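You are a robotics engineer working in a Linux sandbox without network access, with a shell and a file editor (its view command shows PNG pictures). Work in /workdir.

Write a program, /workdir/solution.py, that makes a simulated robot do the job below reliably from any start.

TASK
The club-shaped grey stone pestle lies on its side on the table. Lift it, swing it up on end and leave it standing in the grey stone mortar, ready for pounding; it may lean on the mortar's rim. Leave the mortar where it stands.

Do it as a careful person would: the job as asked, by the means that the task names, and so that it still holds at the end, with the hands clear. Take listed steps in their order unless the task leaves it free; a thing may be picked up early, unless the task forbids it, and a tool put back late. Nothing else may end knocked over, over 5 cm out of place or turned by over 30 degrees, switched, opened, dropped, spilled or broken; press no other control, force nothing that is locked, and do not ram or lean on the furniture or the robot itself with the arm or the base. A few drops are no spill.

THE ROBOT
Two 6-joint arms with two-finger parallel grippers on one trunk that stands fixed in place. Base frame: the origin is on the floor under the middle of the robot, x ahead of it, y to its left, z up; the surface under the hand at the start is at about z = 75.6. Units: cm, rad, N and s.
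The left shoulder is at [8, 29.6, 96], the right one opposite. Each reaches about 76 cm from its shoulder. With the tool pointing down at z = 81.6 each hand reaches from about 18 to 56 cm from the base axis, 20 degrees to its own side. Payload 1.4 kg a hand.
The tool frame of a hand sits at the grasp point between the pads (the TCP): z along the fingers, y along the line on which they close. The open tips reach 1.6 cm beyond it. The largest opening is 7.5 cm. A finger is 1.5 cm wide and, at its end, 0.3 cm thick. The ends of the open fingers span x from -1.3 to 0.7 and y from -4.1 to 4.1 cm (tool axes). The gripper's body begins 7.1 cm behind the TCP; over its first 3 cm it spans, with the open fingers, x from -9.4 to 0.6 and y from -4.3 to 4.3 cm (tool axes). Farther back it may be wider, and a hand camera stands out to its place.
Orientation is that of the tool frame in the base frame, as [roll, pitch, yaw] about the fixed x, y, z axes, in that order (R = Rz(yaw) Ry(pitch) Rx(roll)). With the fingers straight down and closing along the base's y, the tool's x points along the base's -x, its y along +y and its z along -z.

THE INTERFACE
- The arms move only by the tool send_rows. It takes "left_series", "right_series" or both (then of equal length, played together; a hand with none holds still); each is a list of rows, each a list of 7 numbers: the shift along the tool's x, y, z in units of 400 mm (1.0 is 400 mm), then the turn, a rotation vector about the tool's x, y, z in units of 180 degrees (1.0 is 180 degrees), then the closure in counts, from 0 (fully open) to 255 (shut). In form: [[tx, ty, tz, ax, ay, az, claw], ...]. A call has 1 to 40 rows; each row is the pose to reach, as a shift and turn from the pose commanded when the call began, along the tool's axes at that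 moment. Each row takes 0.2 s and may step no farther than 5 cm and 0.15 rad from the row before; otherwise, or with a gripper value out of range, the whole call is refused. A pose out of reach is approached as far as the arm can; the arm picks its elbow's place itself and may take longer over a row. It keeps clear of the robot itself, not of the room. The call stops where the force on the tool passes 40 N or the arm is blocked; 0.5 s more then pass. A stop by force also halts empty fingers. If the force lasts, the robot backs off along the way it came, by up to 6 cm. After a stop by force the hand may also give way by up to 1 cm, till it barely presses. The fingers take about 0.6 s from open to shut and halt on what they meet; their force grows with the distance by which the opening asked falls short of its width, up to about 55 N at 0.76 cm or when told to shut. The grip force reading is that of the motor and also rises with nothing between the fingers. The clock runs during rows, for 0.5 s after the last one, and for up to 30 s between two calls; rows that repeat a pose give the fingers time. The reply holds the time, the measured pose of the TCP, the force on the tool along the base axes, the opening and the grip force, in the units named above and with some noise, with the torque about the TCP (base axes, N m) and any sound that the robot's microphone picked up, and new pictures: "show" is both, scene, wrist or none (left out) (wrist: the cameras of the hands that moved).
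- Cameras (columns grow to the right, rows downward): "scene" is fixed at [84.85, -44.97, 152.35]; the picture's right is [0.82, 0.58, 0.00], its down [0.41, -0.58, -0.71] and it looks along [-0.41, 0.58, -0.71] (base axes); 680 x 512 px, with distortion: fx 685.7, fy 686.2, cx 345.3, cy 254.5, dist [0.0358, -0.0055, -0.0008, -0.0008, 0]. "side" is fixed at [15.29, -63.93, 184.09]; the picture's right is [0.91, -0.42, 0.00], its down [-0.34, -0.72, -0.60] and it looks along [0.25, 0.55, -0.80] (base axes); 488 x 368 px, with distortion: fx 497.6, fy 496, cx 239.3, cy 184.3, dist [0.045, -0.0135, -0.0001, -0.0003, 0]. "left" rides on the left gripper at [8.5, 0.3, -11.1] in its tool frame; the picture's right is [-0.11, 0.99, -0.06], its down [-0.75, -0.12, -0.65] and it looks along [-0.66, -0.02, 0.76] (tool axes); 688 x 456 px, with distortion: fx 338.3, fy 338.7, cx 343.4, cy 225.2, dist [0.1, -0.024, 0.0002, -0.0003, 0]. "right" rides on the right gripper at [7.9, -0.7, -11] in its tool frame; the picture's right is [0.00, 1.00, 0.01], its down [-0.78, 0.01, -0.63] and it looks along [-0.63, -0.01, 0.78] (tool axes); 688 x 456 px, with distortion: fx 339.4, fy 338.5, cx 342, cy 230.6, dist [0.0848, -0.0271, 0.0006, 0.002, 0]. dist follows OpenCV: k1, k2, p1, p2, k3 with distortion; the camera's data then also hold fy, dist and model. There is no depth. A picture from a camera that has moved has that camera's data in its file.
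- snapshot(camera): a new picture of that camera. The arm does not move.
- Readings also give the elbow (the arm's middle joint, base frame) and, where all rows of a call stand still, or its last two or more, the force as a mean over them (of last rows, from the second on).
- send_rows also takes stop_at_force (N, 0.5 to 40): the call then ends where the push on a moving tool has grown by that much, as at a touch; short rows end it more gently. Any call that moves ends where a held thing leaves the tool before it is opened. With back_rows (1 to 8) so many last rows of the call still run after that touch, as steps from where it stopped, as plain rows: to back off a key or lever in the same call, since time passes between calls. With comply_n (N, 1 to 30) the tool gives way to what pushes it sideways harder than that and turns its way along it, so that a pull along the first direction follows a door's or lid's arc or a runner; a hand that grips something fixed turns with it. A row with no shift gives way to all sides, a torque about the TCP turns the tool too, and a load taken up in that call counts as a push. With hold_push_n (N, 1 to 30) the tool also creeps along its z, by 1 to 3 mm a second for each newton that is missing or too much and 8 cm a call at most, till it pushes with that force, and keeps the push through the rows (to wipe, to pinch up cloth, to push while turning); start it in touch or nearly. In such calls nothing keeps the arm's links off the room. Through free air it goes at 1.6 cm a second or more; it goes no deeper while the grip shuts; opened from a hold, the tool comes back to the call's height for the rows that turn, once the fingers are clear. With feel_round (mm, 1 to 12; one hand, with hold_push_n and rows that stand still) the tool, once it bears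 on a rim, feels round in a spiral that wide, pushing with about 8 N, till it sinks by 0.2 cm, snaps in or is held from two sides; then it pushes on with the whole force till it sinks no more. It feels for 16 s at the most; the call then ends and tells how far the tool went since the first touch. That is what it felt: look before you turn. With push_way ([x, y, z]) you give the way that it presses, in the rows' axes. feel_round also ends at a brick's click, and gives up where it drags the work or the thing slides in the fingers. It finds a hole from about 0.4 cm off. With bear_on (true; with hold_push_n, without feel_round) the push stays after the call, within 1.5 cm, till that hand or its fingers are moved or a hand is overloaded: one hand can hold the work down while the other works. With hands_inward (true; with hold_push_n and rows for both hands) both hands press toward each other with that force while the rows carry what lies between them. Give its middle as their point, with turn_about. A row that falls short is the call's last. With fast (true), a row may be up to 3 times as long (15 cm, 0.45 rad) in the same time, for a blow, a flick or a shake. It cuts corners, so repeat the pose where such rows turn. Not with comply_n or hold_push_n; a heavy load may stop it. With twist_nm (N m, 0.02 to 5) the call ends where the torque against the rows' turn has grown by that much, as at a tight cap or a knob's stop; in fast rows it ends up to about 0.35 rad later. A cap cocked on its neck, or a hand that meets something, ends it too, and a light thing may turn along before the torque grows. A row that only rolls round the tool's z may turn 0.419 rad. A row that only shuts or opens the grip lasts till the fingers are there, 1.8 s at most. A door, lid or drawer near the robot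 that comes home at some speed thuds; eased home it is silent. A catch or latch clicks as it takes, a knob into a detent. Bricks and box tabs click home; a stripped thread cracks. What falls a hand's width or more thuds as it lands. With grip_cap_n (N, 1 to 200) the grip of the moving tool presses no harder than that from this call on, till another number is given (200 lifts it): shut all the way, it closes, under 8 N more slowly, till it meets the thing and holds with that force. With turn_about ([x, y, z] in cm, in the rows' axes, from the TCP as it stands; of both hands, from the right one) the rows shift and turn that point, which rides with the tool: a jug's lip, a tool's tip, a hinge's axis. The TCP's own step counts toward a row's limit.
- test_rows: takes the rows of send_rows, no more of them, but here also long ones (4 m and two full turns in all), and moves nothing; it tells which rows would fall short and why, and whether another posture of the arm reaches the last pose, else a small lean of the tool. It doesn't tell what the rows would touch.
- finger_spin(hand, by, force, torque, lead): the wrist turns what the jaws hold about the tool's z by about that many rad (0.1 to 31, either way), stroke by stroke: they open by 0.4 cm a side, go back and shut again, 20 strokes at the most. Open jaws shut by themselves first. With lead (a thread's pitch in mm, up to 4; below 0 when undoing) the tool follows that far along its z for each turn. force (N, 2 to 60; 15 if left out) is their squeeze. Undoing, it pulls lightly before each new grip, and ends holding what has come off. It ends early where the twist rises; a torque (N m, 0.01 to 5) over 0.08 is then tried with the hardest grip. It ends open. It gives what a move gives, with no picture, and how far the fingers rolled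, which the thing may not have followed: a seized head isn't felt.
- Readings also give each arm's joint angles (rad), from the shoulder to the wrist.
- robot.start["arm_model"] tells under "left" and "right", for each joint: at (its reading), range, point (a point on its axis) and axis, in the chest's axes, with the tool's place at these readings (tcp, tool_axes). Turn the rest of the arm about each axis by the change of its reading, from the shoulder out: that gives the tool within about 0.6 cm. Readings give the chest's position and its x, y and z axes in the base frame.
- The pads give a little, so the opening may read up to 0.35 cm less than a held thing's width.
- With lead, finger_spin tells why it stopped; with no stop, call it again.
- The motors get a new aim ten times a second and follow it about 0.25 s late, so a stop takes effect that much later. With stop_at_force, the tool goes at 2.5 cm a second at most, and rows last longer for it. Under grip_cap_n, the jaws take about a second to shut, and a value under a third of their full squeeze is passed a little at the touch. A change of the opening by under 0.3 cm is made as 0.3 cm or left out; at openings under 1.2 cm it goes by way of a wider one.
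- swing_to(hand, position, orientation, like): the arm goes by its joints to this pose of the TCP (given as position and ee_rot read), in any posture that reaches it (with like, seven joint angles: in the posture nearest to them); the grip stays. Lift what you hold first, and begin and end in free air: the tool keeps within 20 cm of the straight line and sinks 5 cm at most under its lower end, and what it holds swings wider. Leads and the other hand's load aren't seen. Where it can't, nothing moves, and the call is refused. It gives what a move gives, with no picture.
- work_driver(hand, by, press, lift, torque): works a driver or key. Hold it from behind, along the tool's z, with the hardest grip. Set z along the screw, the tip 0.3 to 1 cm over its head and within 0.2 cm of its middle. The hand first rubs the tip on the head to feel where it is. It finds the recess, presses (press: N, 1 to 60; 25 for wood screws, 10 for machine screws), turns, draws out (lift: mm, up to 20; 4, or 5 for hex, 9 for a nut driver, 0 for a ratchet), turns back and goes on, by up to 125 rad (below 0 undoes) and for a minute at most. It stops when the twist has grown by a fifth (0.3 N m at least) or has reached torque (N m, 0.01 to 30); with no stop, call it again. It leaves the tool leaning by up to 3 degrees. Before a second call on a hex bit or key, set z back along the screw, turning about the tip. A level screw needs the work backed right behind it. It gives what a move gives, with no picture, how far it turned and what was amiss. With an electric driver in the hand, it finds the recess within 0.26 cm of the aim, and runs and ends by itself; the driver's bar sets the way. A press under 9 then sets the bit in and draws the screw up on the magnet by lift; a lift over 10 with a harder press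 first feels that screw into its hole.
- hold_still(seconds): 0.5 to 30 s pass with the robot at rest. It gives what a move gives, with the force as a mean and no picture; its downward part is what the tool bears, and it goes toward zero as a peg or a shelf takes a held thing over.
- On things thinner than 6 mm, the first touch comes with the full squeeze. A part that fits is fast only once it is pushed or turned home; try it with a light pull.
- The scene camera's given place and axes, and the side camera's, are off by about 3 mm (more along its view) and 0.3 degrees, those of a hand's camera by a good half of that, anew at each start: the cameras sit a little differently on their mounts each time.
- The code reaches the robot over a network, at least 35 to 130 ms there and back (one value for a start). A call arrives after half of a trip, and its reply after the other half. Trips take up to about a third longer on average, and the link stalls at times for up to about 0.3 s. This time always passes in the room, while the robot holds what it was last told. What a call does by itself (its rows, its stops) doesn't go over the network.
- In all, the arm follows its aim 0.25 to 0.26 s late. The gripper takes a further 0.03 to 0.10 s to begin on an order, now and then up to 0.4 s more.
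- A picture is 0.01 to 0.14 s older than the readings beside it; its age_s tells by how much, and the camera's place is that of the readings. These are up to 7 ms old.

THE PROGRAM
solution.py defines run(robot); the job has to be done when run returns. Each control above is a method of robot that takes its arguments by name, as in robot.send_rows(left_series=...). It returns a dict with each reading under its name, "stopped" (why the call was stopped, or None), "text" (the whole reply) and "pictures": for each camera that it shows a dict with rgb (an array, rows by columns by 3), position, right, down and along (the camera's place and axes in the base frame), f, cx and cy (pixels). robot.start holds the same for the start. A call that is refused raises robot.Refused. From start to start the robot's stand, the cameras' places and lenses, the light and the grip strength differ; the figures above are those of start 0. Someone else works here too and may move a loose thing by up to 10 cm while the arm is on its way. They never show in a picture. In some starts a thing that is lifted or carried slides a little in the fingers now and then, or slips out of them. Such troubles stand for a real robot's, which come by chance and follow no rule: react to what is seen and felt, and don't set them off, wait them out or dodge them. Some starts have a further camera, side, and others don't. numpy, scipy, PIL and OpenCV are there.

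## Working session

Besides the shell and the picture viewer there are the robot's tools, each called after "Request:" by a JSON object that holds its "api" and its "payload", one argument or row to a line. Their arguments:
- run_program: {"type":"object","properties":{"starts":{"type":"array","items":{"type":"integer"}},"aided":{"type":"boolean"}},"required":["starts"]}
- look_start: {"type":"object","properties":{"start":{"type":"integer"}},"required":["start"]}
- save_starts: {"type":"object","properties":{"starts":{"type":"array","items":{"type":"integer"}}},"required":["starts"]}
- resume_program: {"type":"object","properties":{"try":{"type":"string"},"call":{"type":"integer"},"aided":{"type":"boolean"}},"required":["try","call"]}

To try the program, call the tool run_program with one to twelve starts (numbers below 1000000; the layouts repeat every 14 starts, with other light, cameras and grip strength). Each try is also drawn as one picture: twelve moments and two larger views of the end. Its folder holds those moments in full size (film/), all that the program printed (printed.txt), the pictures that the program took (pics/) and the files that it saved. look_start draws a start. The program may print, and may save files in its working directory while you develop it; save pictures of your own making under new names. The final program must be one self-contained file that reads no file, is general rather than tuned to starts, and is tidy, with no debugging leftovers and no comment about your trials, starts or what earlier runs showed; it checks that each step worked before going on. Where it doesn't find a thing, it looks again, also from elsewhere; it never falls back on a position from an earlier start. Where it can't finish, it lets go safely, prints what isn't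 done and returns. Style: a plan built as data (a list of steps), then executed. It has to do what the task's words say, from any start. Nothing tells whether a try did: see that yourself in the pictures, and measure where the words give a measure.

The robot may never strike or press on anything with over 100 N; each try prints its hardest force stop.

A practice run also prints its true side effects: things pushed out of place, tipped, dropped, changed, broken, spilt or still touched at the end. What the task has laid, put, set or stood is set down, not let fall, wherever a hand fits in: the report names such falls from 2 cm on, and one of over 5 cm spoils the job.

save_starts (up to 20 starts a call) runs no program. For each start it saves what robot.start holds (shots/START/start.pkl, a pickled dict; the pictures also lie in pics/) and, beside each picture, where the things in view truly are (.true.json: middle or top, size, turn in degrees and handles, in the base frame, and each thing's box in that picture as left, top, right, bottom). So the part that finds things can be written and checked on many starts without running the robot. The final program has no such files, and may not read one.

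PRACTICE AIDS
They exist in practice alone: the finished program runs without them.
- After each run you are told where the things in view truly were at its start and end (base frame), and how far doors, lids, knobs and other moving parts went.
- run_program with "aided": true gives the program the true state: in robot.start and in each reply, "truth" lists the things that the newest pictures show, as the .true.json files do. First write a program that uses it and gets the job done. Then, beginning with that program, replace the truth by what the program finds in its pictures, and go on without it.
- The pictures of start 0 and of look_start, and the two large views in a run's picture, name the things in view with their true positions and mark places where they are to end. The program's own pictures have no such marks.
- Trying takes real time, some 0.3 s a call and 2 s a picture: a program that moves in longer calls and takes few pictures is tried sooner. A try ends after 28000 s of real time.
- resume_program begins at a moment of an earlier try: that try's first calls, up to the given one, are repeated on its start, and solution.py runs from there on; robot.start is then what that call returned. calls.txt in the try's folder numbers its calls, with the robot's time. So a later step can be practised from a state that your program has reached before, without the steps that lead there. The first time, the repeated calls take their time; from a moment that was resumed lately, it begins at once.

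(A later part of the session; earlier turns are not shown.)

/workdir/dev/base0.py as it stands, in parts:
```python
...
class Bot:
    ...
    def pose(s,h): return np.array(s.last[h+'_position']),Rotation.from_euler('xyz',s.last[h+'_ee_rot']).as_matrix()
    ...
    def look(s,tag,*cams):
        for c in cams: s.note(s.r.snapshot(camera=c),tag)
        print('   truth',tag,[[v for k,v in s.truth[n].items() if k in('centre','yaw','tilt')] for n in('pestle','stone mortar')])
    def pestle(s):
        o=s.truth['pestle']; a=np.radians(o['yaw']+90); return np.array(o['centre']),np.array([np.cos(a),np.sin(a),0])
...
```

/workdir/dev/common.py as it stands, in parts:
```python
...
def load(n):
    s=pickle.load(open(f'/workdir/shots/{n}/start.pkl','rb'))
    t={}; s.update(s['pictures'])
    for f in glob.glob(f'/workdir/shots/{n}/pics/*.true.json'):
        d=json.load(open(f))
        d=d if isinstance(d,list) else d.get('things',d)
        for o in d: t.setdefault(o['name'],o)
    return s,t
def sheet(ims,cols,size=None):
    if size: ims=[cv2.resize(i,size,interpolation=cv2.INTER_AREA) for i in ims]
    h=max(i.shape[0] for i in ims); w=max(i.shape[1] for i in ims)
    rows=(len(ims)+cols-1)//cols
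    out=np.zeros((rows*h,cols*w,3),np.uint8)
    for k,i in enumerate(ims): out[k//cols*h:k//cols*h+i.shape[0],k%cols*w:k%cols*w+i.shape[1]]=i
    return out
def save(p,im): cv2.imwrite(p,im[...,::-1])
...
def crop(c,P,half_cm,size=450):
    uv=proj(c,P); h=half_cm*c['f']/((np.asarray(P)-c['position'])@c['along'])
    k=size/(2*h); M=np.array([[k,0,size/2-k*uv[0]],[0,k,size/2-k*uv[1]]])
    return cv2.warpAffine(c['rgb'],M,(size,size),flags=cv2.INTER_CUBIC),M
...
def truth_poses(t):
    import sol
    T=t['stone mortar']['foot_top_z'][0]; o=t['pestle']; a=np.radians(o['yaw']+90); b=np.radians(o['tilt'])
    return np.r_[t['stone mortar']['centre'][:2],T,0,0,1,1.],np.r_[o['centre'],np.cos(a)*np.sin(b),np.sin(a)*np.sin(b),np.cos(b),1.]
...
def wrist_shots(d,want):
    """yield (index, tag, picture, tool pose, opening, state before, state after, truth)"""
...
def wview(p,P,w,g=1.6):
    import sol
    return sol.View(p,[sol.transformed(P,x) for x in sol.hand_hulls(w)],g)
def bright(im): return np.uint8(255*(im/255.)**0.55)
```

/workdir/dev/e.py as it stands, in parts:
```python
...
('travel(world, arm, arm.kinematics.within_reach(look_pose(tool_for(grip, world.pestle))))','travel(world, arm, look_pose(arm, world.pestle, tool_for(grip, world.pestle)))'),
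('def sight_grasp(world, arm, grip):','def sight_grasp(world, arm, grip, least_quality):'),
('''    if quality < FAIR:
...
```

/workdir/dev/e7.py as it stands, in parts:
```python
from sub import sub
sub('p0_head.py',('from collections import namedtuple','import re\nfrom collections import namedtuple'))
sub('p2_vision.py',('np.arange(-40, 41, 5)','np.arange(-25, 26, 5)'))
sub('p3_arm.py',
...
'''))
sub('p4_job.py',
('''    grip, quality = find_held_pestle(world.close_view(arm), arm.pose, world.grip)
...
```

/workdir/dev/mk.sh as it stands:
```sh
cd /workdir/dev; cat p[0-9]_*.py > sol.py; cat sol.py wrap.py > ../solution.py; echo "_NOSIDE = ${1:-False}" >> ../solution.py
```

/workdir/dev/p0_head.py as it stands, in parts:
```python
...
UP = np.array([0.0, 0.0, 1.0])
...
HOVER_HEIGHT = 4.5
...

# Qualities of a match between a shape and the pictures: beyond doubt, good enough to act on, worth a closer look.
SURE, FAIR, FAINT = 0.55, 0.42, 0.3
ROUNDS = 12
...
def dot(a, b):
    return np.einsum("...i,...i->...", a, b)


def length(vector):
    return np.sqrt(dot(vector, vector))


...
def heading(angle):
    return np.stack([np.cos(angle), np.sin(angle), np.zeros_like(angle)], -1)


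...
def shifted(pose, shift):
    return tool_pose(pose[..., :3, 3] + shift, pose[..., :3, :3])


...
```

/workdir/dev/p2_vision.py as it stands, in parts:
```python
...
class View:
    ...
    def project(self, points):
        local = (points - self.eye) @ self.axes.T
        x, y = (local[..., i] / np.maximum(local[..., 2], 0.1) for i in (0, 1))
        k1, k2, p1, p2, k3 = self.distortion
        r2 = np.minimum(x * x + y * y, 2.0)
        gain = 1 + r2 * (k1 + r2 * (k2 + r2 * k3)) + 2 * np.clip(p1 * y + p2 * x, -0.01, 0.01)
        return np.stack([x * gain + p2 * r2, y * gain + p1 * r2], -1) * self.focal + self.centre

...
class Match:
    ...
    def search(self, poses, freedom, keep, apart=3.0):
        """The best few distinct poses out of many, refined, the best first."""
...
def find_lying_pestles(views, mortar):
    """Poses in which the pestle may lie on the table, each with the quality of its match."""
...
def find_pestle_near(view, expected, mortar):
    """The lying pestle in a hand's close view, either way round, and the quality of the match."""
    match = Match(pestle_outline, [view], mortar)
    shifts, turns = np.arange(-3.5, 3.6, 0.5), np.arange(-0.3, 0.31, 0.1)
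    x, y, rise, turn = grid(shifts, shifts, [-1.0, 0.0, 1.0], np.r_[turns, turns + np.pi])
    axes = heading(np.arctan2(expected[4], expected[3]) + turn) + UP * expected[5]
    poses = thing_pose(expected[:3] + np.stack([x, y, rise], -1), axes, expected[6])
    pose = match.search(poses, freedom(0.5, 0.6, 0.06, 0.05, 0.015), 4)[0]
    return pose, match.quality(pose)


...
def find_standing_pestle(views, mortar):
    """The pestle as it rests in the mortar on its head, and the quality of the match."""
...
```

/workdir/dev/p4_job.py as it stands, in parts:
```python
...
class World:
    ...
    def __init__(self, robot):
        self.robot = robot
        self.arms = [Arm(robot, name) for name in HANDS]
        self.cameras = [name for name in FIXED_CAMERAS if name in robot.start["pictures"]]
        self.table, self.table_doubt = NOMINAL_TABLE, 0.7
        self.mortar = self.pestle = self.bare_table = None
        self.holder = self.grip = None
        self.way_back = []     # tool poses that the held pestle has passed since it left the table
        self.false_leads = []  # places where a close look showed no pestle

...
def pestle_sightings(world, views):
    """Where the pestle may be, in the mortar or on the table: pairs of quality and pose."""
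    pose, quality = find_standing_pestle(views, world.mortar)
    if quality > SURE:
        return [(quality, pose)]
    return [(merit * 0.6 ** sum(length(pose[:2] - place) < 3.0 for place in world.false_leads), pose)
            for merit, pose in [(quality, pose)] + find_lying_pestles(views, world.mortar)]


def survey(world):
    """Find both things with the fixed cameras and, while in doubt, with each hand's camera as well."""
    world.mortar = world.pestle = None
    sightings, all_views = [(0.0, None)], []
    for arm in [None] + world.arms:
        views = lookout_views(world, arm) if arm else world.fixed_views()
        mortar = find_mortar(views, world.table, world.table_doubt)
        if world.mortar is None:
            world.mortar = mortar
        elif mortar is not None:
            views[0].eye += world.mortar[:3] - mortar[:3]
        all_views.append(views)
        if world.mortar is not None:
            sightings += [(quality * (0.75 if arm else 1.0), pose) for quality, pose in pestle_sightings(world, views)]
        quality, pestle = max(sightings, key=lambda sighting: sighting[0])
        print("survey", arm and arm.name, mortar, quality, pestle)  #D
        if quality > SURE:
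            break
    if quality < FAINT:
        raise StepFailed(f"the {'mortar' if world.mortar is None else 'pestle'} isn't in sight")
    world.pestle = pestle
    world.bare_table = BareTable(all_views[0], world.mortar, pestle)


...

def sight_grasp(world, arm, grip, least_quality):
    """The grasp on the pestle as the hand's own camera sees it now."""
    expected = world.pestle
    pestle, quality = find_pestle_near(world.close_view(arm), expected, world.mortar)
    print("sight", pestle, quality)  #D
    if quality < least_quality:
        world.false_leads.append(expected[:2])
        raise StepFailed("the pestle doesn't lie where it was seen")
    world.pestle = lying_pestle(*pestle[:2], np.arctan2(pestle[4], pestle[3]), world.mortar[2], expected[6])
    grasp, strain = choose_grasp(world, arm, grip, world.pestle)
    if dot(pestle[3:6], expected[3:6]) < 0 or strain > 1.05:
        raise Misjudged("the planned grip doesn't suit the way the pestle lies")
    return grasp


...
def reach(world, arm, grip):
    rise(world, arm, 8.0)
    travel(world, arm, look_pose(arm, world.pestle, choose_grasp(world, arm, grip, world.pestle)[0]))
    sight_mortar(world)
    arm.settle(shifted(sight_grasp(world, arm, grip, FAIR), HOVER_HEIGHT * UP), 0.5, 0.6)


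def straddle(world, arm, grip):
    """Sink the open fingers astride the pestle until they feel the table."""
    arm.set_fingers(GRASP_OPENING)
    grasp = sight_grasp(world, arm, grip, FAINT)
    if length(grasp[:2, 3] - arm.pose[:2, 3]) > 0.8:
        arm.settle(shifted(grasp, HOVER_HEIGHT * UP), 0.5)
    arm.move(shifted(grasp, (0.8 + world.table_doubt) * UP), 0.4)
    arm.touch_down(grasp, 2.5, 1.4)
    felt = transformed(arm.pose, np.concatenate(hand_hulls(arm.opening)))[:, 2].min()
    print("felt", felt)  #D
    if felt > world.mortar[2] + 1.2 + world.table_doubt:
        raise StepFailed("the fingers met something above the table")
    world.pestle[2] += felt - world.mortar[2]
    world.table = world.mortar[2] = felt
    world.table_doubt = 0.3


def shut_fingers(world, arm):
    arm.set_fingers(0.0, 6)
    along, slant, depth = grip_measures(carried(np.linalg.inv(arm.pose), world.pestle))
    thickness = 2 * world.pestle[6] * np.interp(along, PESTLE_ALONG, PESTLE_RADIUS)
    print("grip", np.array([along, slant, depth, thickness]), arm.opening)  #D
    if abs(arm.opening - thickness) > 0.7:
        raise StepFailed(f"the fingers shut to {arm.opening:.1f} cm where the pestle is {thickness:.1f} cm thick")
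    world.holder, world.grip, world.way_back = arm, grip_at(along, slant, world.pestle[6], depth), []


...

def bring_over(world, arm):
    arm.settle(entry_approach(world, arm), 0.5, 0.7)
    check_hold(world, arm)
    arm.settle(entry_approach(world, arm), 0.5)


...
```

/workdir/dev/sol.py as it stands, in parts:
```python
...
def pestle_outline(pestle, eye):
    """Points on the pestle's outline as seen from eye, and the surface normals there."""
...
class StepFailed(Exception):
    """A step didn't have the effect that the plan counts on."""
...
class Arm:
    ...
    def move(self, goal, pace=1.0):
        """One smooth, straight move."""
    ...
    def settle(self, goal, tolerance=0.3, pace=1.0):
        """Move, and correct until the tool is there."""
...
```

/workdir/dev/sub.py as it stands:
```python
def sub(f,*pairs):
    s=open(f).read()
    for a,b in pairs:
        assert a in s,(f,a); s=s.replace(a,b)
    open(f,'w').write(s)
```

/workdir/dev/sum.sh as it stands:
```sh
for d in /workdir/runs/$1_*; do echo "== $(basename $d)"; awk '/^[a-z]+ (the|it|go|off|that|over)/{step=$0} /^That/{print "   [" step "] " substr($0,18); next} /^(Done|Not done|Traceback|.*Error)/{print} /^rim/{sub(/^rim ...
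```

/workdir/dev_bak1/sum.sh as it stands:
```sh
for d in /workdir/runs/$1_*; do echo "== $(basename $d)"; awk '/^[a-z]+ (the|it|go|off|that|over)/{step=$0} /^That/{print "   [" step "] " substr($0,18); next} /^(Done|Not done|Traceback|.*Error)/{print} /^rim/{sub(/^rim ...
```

```bash
cd /workdir/dev && export OMP_NUM_THREADS=1; sh sum.sh 020 | grep -v "^==" | cut -c1-110; cat > t10.py <<'EOF'
import re,glob,sys,pickle,numpy as np,collections
np.set_printoptions(precision=2,suppress=True,linewidth=200)
R=collections.defaultdict(list); num=lambda l:[float(x) for x in re.findall(r'-?\d+\.?\d*',l)]
for d in sorted(sum([glob.glob(f'/workdir/runs/{r}_*') for r in sys.argv[1:]],[])):
    z=None; first=True; step=''; n=d.split('/')[-1].replace('start','')
    for l in open(d+'/out.txt'):
        if re.match(r'[a-z]+ (the|it|over|that) ',l): step=l.split()[0]
        if l.startswith(('REL','end grip')): break
        if l.startswith('mortar ['): z=num(l)[2]; R['mortar q'].append((num(l)[-1],n))
        if l.startswith('mortar None'): R['mortar none, share'].append((num(l)[0],n))
        if l.startswith('survey None ['): R['survey q'].append((num(l)[7],n))
        if l.startswith('felt'): R['felt first' if first else 'felt later'].append((num(l)[0]-z,n)); first=False
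        if l.startswith('grip ['): v=num(l); R['opening-thick'].append((v[4]-v[3],n)); R['depth'].append((v[2],n))
        if l.startswith('sight'): R['sight '+step.replace('grip','straddle')].append((num(l)[-1],n))
        if l.startswith('rim'): v=num(l); R['rim q'].append((v[7],n)); R['rim dxy'].append((max(abs(v[0]),abs(v[1])),n)); R['rim gap '+step].append((v[8],n))
        if l.startswith('standing'): R['standing q'].append((num(l)[-1],n))
for k,v in R.items(): v.sort(); print(k.ljust(16),len(v),*['%.2f(%s)'%x for x in v[:2]],'..%.2f..'%v[len(v)//2][0],*['%.2f(%s)'%x for x in v[-2:]])
EOF
python t10.py 011 012 016 017 018 020
```

```text
Done: the pestle stands in the mortar and leans by 19 degrees.
      T 104 scene [[64.0, -2.1, 86.7], -118.0, 20] [67.5, -4.3, 81.3]
Done: the pestle stands in the mortar and leans by 22 degrees.
      T 114 scene [[56.9, -14.9, 85.3], -132.0, 21] [60.3, -17.2, 80.0]
Done: the pestle stands in the mortar and leans by 19 degrees.
      T 117 scene [[57.0, -6.7, 86.1], -123.0, 21] [60.6, -8.7, 80.7]
Done: the pestle stands in the mortar and leans by 19 degrees.
      T 117 scene [[58.9, -9.7, 85.3], -105.0, 22] [61.6, -12.8, 80.0]
   [carry the pestle nearer]  stopped in row 17 (left hand): the held thing left the tool; the commanded pose 
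   [lift the pestle]  stopped in row 6 (left hand): the held thing left the tool; the commanded pose is now th
Done: the pestle stands in the mortar and leans by 21 degrees.
      T 170 scene [[59.2, 3.5, 85.3], -81.0, 21] [62.7, 1.4, 80.0]
Done: the pestle stands in the mortar and leans by 20 degrees.
      T 108 scene [[61.4, -3.4, 84.7], -96.0, 25] [64.9, -5.6, 79.5]
survey q         70 0.36(012_9) 0.53(017_0) ..0.80.. 1.21(020_19) 1.25(020_17)
mortar q         168 0.44(020_20) 0.49(018_0) ..0.58.. 0.71(020_19) 0.72(020_19)
sight reach      89 0.42(012_9) 0.47(020_19) ..0.68.. 0.82(016_11) 0.83(012_11)
sight straddle   88 0.44(020_16) 0.44(020_18) ..0.71.. 0.82(016_15) 0.84(012_2)
felt first       34 -0.72(011_13) -0.71(018_13) ..0.22.. 1.00(011_5) 1.19(020_16)
opening-thick    88 -0.45(016_11) -0.25(020_21) ..0.03.. 0.17(012_8) 0.23(020_18)
depth            88 -0.54(012_8) -0.18(017_3) ..0.32.. 0.85(012_2) 0.95(017_10)
felt later       54 -1.50(011_5) -1.36(018_11) ..-0.24.. 0.82(011_12) 0.89(017_10)
rim q            50 0.50(012_9) 0.53(012_9) ..0.69.. 0.78(016_14) 0.78(020_17)
rim dxy          50 0.23(012_12) 0.24(011_7) ..1.24.. 2.43(011_4) 2.57(016_4)
rim gap seat     25 0.73(016_4) 0.96(011_4) ..2.47.. 3.51(020_21) 3.59(016_7)
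rim gap lean     25 0.66(012_1) 0.88(012_11) ..1.02.. 1.47(012_10) 1.51(012_9)
standing q       26 0.23(012_10) 0.32(012_11) ..0.65.. 0.82(020_16) 0.96(020_21)
```

```bash
cd /workdir/dev && export OMP_NUM_THREADS=1; python - <<'EOF'
import re,glob,numpy as np
num=lambda l:np.array([float(x) for x in re.findall(r'-?\d+\.?\d*',l)])
for f in sorted(glob.glob('/workdir/runs/0*/out.txt')):
    last=None
    for l in open(f):
        if re.match(r'\s+\. \d+ ',l) and re.search(r'set_fingers|lift|carry|swing|raise|bring|lower|seat|lean|retrace|back_off|touch',l): last=None
        if l.startswith('      T'):
            v=num(l)
            if last is not None and len(v)==9 and max(np.linalg.norm((v-last)[1:4]),np.linalg.norm((v-last)[6:9]))>0.8: print(f[14:-8],last,v)
            last=v
EOF
grep -vE "^      \." ../runs/012_start9/out.txt | sed -n '/^That/,/^grip \[/p' | sed -E 's/^ +//; s/[][,]//g; s/ +/ /g; s/(\.[0-9]{2})[0-9]+/\1/g' | cut -c1-130 | head -32
```

```text
That didn't work: stopped in row 4 (left hand): the held thing left the tool; the commanded pose is now the measured one
open the fingers
draw the hand back
draw the hand back
find the mortar and the pestle
T 28 scene 63.9 12.9 78.0 -88.0 92 65.6 -2.2 80.7
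T 29 side 63.9 12.9 78.0 -88.0 92 65.6 -2.2 80.7
survey None 65.69 -2.22 76.42 0. 0. 1. 1. 0.59 64.01 12.68 78.12 1. 0.04 -0.04 0.99
fetch left -1.2 0.63 -0. 44.5 -3. 78.13 0.17 -0.98 -0.04 0.99 right
draw the other hand back
reach over the pestle
T 31 scene 63.9 12.9 78.0 -88.0 92 65.6 -2.2 80.7
T 32 side 63.9 12.9 78.0 -88.0 92 65.6 -2.2 80.7
mortar 65.7 -2.23 76.43 0. 0. 1. 1. 2.0 0.53 0.53
T 33 left 63.9 12.9 78.0 -88.0 92 65.6 -2.2 80.7
sight 64.39 12.74 77.82 1. 0.09 -0.02 1.01 0.41
That didn't work: the pestle doesn't lie where it was seen
draw the hand back
draw the hand back
find the mortar and the pestle
T 36 scene 63.9 12.9 78.0 -88.0 92 65.6 -2.2 80.7
T 37 side 63.9 12.9 78.0 -88.0 92 65.6 -2.2 80.7
survey None 65.7 -2.22 76.42 0. 0. 1. 1. 0.35 64. 12.69 78.12 1. 0.04 -0.04 0.99
T 39 left 63.9 12.9 78.0 -88.0 92 65.6 -2.2 80.7
survey left None 0.40 64.56 10.79 78.16 1. 0.06 -0.04 1.02
T 42 right 63.9 12.9 78.0 -88.0 92 65.6 -2.2 80.7
survey right 66.5 -3.08 76.38 0. 0. 1. 1. 0.40 64.56 10.79 78.16 1. 0.06 -0.04 1.02
fetch left -1.7 0.79 0. 44.5 -3. 78.19 0.17 -0.98 -0.04 1.02 right
draw the other hand back
reach over the pestle
T 45 scene 63.9 12.9 78.0 -88.0 92 65.6 -2.2 80.7
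T 46 side 63.9 12.9 78.0 -88.0 92 65.6 -2.2 80.7
```

View /workdir/runs/012_start9/film.png

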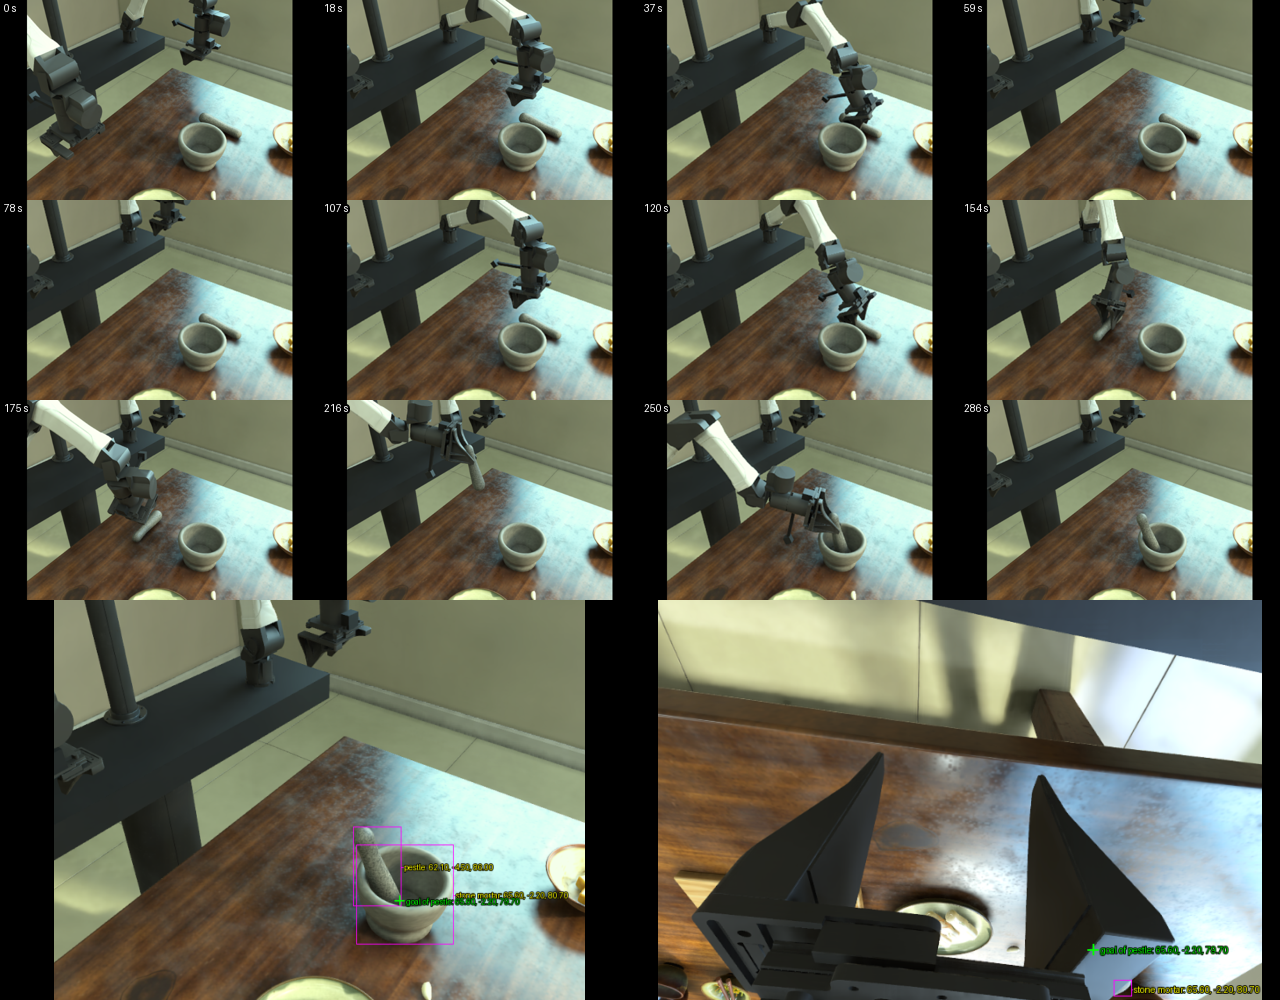

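```bash
cd /workdir/dev && export OMP_NUM_THREADS=1 OPENBLAS_NUM_THREADS=1; cat > t11.py <<'EOF'
from common import *; from sol import *; import sys,time
np.set_printoptions(precision=2,suppress=True,linewidth=220)
rng=np.random.default_rng(0); good=[]; bad=[]; T0=time.time()
for d in sorted(sum([glob.glob(f'/workdir/runs/{r}_*') for r in sys.argv[1:]],[])):
    for i,tag,p,P,w,st,st2,T in wrist_shots(os.path.basename(d),'sight_grasp'):
        V=wview(p,P,w); true,q=find_pestle_near(V,st['pestle'],st['mortar']); good.append(q)
        if length((true-truth_poses(T)[1])[:2])>3 or dot(true[3:6],truth_poses(T)[1][3:6])<.9: print('BASE WRONG',d,i)
        for r in (6,10,30):
            e=true.copy(); e[:3]+=r*heading(rng.uniform(0,7)) if r<30 else 0
            if r==30: V=wview(p,P,w); V.edges*=0+(cv2.dilate(cv2.fillConvexPoly(np.zeros(V.free.shape,np.uint8),cv2.convexHull(np.int32(V.project(pestle_outline(true,V.eye)[0]))),1),np.ones((25,25)))==0)[...,None]
            f,q2=find_pestle_near(V,e,st['mortar']); err=length((f-true)[:2])
            if err>1.2 or dot(f[3:6],true[3:6])<.9: bad.append((round(q2,2),r,round(err,1)))
print('good',np.sort(good)[:8],len(good),'%.1fs'%((time.time()-T0)/len(good)/4))
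for r in (6,10,30): b=sorted([x for x in bad if x[1]==r],reverse=True); print(r,len(b),*['%.2f/%.0f'%(x[0],x[2]) for x in b[:14]])
EOF
python t11.py 012 > c0.txt & python t11.py 020 > c1.txt; wait; cat c0.txt c1.txt
python - <<'EOF'
from common import *
ims=[]
for d in ('012_start9','017_start0'):
    for i,tag,p,P,w,st,st2,T in wrist_shots(d,'lookout'): ims.append(p['rgb'])
for d,k in (('012_start9',33),('020_start16',None)):
    ims+=[p['rgb'] for i,tag,p,*_ in wrist_shots(d,'sight_grasp') if i==k or k is None][:2][-1:]
save('a.png',sheet(ims,3,(420,280)))
EOF
```

```text
BASE WRONG /workdir/runs/012_start8 75
BASE WRONG /workdir/runs/012_start8 78
BASE WRONG /workdir/runs/012_start8 106
BASE WRONG /workdir/runs/012_start8 110
good [0.42 0.48 0.49 0.5  0.5  0.54 0.54 0.55] 51 0.2s
6 36 0.59/2 0.56/2 0.54/3 0.53/2 0.48/1 0.44/2 0.44/1 0.40/4 0.40/3 0.39/2 0.38/8 0.37/4 0.37/3 0.36/4
10 51 0.74/11 0.63/6 0.53/5 0.45/9 0.43/5 0.41/10 0.39/9 0.37/8 0.36/11 0.36/8 0.36/7 0.36/6 0.36/6 0.35/7
30 50 0.34/4 0.32/4 0.31/4 0.30/4 0.27/6 0.27/4 0.27/4 0.26/6 0.25/5 0.25/4 0.24/5 0.24/4 0.24/4 0.23/4
BASE WRONG /workdir/runs/020_start19 6
good [0.44 0.44 0.47 0.48 0.49 0.5  0.51 0.57] 28 0.2s
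6 20 0.59/2 0.49/3 0.49/2 0.46/2 0.44/2 0.39/3 0.38/4 0.36/2 0.35/2 0.34/4 0.33/2 0.32/4 0.32/3 0.30/7
10 28 0.52/5 0.46/7 0.46/5 0.45/7 0.39/8 0.38/7 0.37/7 0.35/9 0.33/7 0.33/5 0.32/6 0.31/14 0.31/6 0.30/8
30 28 0.30/3 0.29/4 0.23/5 0.22/4 0.21/4 0.21/4 0.20/4 0.19/3 0.17/4 0.17/3 0.16/4 0.16/4 0.16/4 0.15/5
```

View /workdir/dev/a.png

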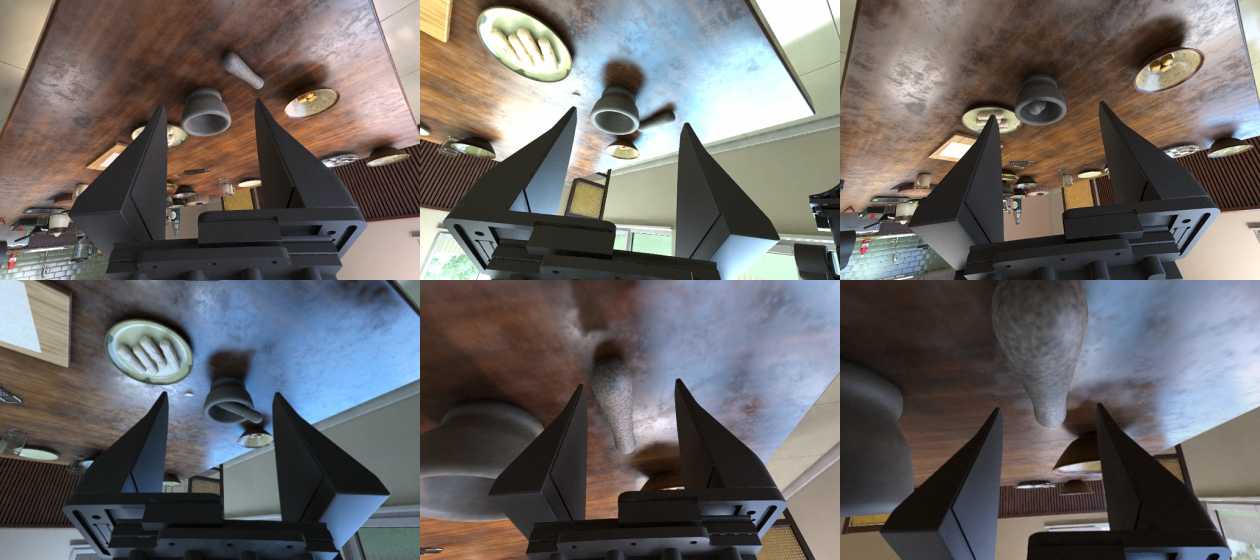

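```bash
cd /workdir/dev && export OMP_NUM_THREADS=1 OPENBLAS_NUM_THREADS=1; cat > e8.py <<'EOF'
from sub import sub
sub('p0_head.py',('SURE, FAIR, FAINT = 0.55, 0.42, 0.3','SURE, FAIR, FAINT = 0.55, 0.42, 0.33'))
sub('p4_job.py',
('def sight_grasp(world, arm, grip, least_quality):','def sight_grasp(world, arm, grip):'),
('quality < least_quality','quality < FAINT'),
('sight_grasp(world, arm, grip, FAIR)','sight_grasp(world, arm, grip)'),
('''    grasp = sight_grasp(world, arm, grip, FAINT)
    if length(grasp[:2, 3] - arm.pose[:2, 3]) > 0.8:
        arm.settle(shifted(grasp, HOVER_HEIGHT * UP), 0.5)
    arm.move(shifted(grasp, (0.8 + world.table_doubt) * UP), 0.4)
''','''    for _ in range(4):
        grasp = sight_grasp(world, arm, grip)
        offset = length(grasp[:2, 3] - arm.pose[:2, 3])
        if offset > 0.8:
            arm.settle(shifted(grasp, HOVER_HEIGHT * UP), 0.5)
        if offset < 1.8:
            break
    else:
        raise StepFailed("the hand doesn't come to rest over the pestle")
    arm.move(shifted(grasp, 1.4 * UP), 0.4)
'''),
('''    if felt > world.mortar[2] + 1.2 + world.table_doubt:
        raise StepFailed("the fingers met something above the table")
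    world.pestle[2] += felt - world.mortar[2]
    world.table = world.mortar[2] = felt
    world.table_doubt = 0.3
''','''    world.pestle[2] += felt - world.mortar[2]
    world.mortar[2] = felt
'''),
('''    world.holder, world.grip, world.way_back = arm''','''    world.table, world.table_doubt = world.mortar[2], 0.3
    world.holder, world.grip, world.way_back = arm'''),
('''def shut_fingers(world, arm):
''','''def shut_fingers(world, arm):
    """Grip the pestle. A grip that fits also confirms the height of the table."""
'''))
EOF
python e8.py; sh mk.sh; grep -E "^(sight|      T [0-9]+ left)" ../runs/020_start19/out.txt | head -4 | cut -c1-90; ls ../runs/012_start8/film | tail -3
cat > fin.py <<'EOF'
# crops of the last fixed pictures of each try
from common import *; import sys,re
ims=[]
for d in sorted(sum([glob.glob(f'/workdir/runs/{r}*') for r in sys.argv[1:]],[]),key=lambda d:(d.split('/')[-1][:3],int(d.split('start')[-1]))):
    n=int(d.split('start')[-1]); m=truth_poses(load(n%14)[1])[0]; pair=[]
    for c in ('scene','side'):
        fs=sorted(glob.glob(d+f'/pics/*_{c}.png'))
        if not fs: continue
        j=json.load(open(fs[-1][:-3]+'json')); cam={k:np.array(v) if isinstance(v,list) else v for k,v in j.items()}; cam['rgb']=cv2.imread(fs[-1])[...,::-1].copy()
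        pair.append(bright(crop(cam,m[:3]+[0,0,8],13,200)[0]))
    im=sheet(pair+[np.zeros_like(pair[0])]*(2-len(pair)),1); cv2.putText(im,str(n),(4,16),0,0.55,(255,255,0),2); ims.append(im)
save('a.png',sheet(ims,6))
EOF
python fin.py 012_start8 020_start19 020_start2 || head -c 600 ../runs/012_start8/pics/000_scene.json
```

```text
      T 6 left [[63.0, 1.7, 77.3], -96.0, 92] [61.6, -12.8, 80.0]
sight [66.45 -0.33 78.    0.98 -0.16 -0.06  1.  ] 0.4671741288513357
      T 9 left [[63.0, 1.7, 77.3], -96.0, 92] [61.6, -12.8, 80.0]
sight [64.08  0.16 78.58  0.99 -0.12 -0.01  1.  ] 0.5006592893544117
09_212s.png
10_237s.png
11_277s.png
```

View /workdir/dev/a.png

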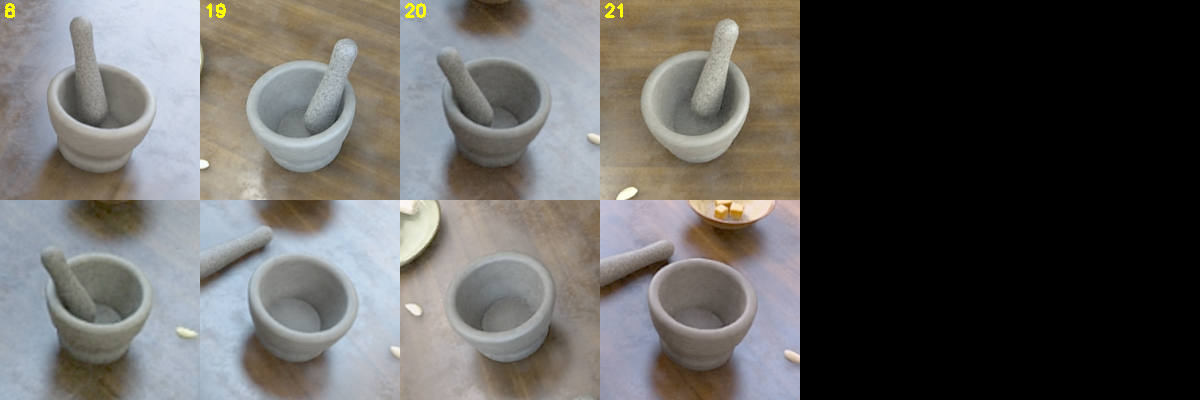

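```bash
cd /workdir/dev && export OMP_NUM_THREADS=1 OPENBLAS_NUM_THREADS=1; cat > e9.py <<'EOF'
from sub import sub
sub('p0_head.py',('''# Qualities of a match between a shape and the pictures: beyond doubt, good enough to act on, worth a closer look.
SURE, FAIR, FAINT = 0.55, 0.42, 0.33''','''# Qualities of a match between a shape and the pictures, from beyond doubt down to barely there.
SURE, FAIR, WEAK, FAINT = 0.55, 0.42, 0.35, 0.2'''))
sub('p2_vision.py',('np.arange(-3.5, 3.6, 0.5)','np.arange(-5.0, 5.1, 0.5)'))
sub('p4_job.py',
('''    if quality < FAINT:
        world.false_leads''','''    if quality < WEAK:
        world.false_leads'''),
('''        self.holder = self.grip = None
''','''        self.holder = self.grip = None
        self.was_over_mortar = False
'''),
('''    pose, quality = find_standing_pestle(views, world.mortar)
    if quality > SURE:
        return [(quality, pose)]
    return [(merit * 0.6 ** sum(length(pose[:2] - place) < 3.0 for place in world.false_leads), pose)
            for merit, pose in [(quality, pose)] + find_lying_pestles(views, world.mortar)]
''','''    sightings = [(quality * 0.7 ** sum(length(pose[:2] - place) < 3.0 for place in world.false_leads), pose)
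                 for quality, pose in find_lying_pestles(views, world.mortar)]
    if world.was_over_mortar:
        pose, quality = find_standing_pestle(views, world.mortar)
        sightings.append((quality, pose))
    return sightings
'''),
('''def bring_over(world, arm):
''','''def bring_over(world, arm):
    world.was_over_mortar = True
'''))
EOF
python e9.py; sh mk.sh; python t11.py 012 > c0.txt & python t11.py 020 > c1.txt; wait; grep -hv BASE c0.txt c1.txt
cat > final.sh <<'EOF'
cd /workdir/dev; cat p[0-9]_*.py | grep -v '#D$' > ../solution.py
EOF
sh final.sh; grep -n "print(" ../solution.py; awk 'length>120{print FILENAME": "FNR": "length}' ../solution.py; python -m pyflakes ../solution.py 2>&1 | head; wc -l ../solution.py
```

```text
good [0.42 0.48 0.49 0.5  0.5  0.54 0.54 0.55] 51 0.4s
6 14 0.67/7 0.60/2 0.53/2 0.49/8 0.41/10 0.40/3 0.36/3 0.35/3 0.31/7 0.31/3 0.30/6 0.29/3 0.27/7 0.25/4
10 51 0.61/6 0.56/4 0.44/4 0.42/4 0.41/10 0.41/4 0.39/5 0.38/11 0.38/6 0.38/3 0.37/10 0.37/5 0.36/10 0.36/9
30 51 0.38/6 0.36/6 0.36/6 0.35/7 0.34/7 0.34/6 0.34/4 0.32/7 0.31/7 0.31/6 0.30/6 0.28/6 0.28/6 0.27/6
good [0.44 0.44 0.46 0.48 0.49 0.5  0.51 0.57] 28 0.3s
6 5 0.53/1 0.45/1 0.38/1 0.36/2 0.32/4
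10 28 0.58/4 0.47/3 0.46/7 0.46/4 0.45/7 0.42/4 0.40/6 0.38/4 0.38/4 0.37/6 0.37/5 0.36/6 0.36/4 0.35/13
30 28 0.32/7 0.31/6 0.31/5 0.29/4 0.28/5 0.25/7 0.24/7 0.22/6 0.22/5 0.22/4 0.21/4 0.20/5 0.20/5 0.20/4
1232:        print(step.name)
1246:            print(f"Done: the pestle stands in the mortar and leans by {np.degrees(lean_of(world.pestle)):.0f} degrees.")
1250:            print(f"That didn't work: {failure}")
1251:    print(f"Not done: the pestle isn't seen standing in the mortar ({failure}).")
1255:        print(f"Not done either: the hands aren't clear ({error}).")
../solution.py: 1246: 121
python3.13: No module named pyflakes
1255 ../solution.py
```

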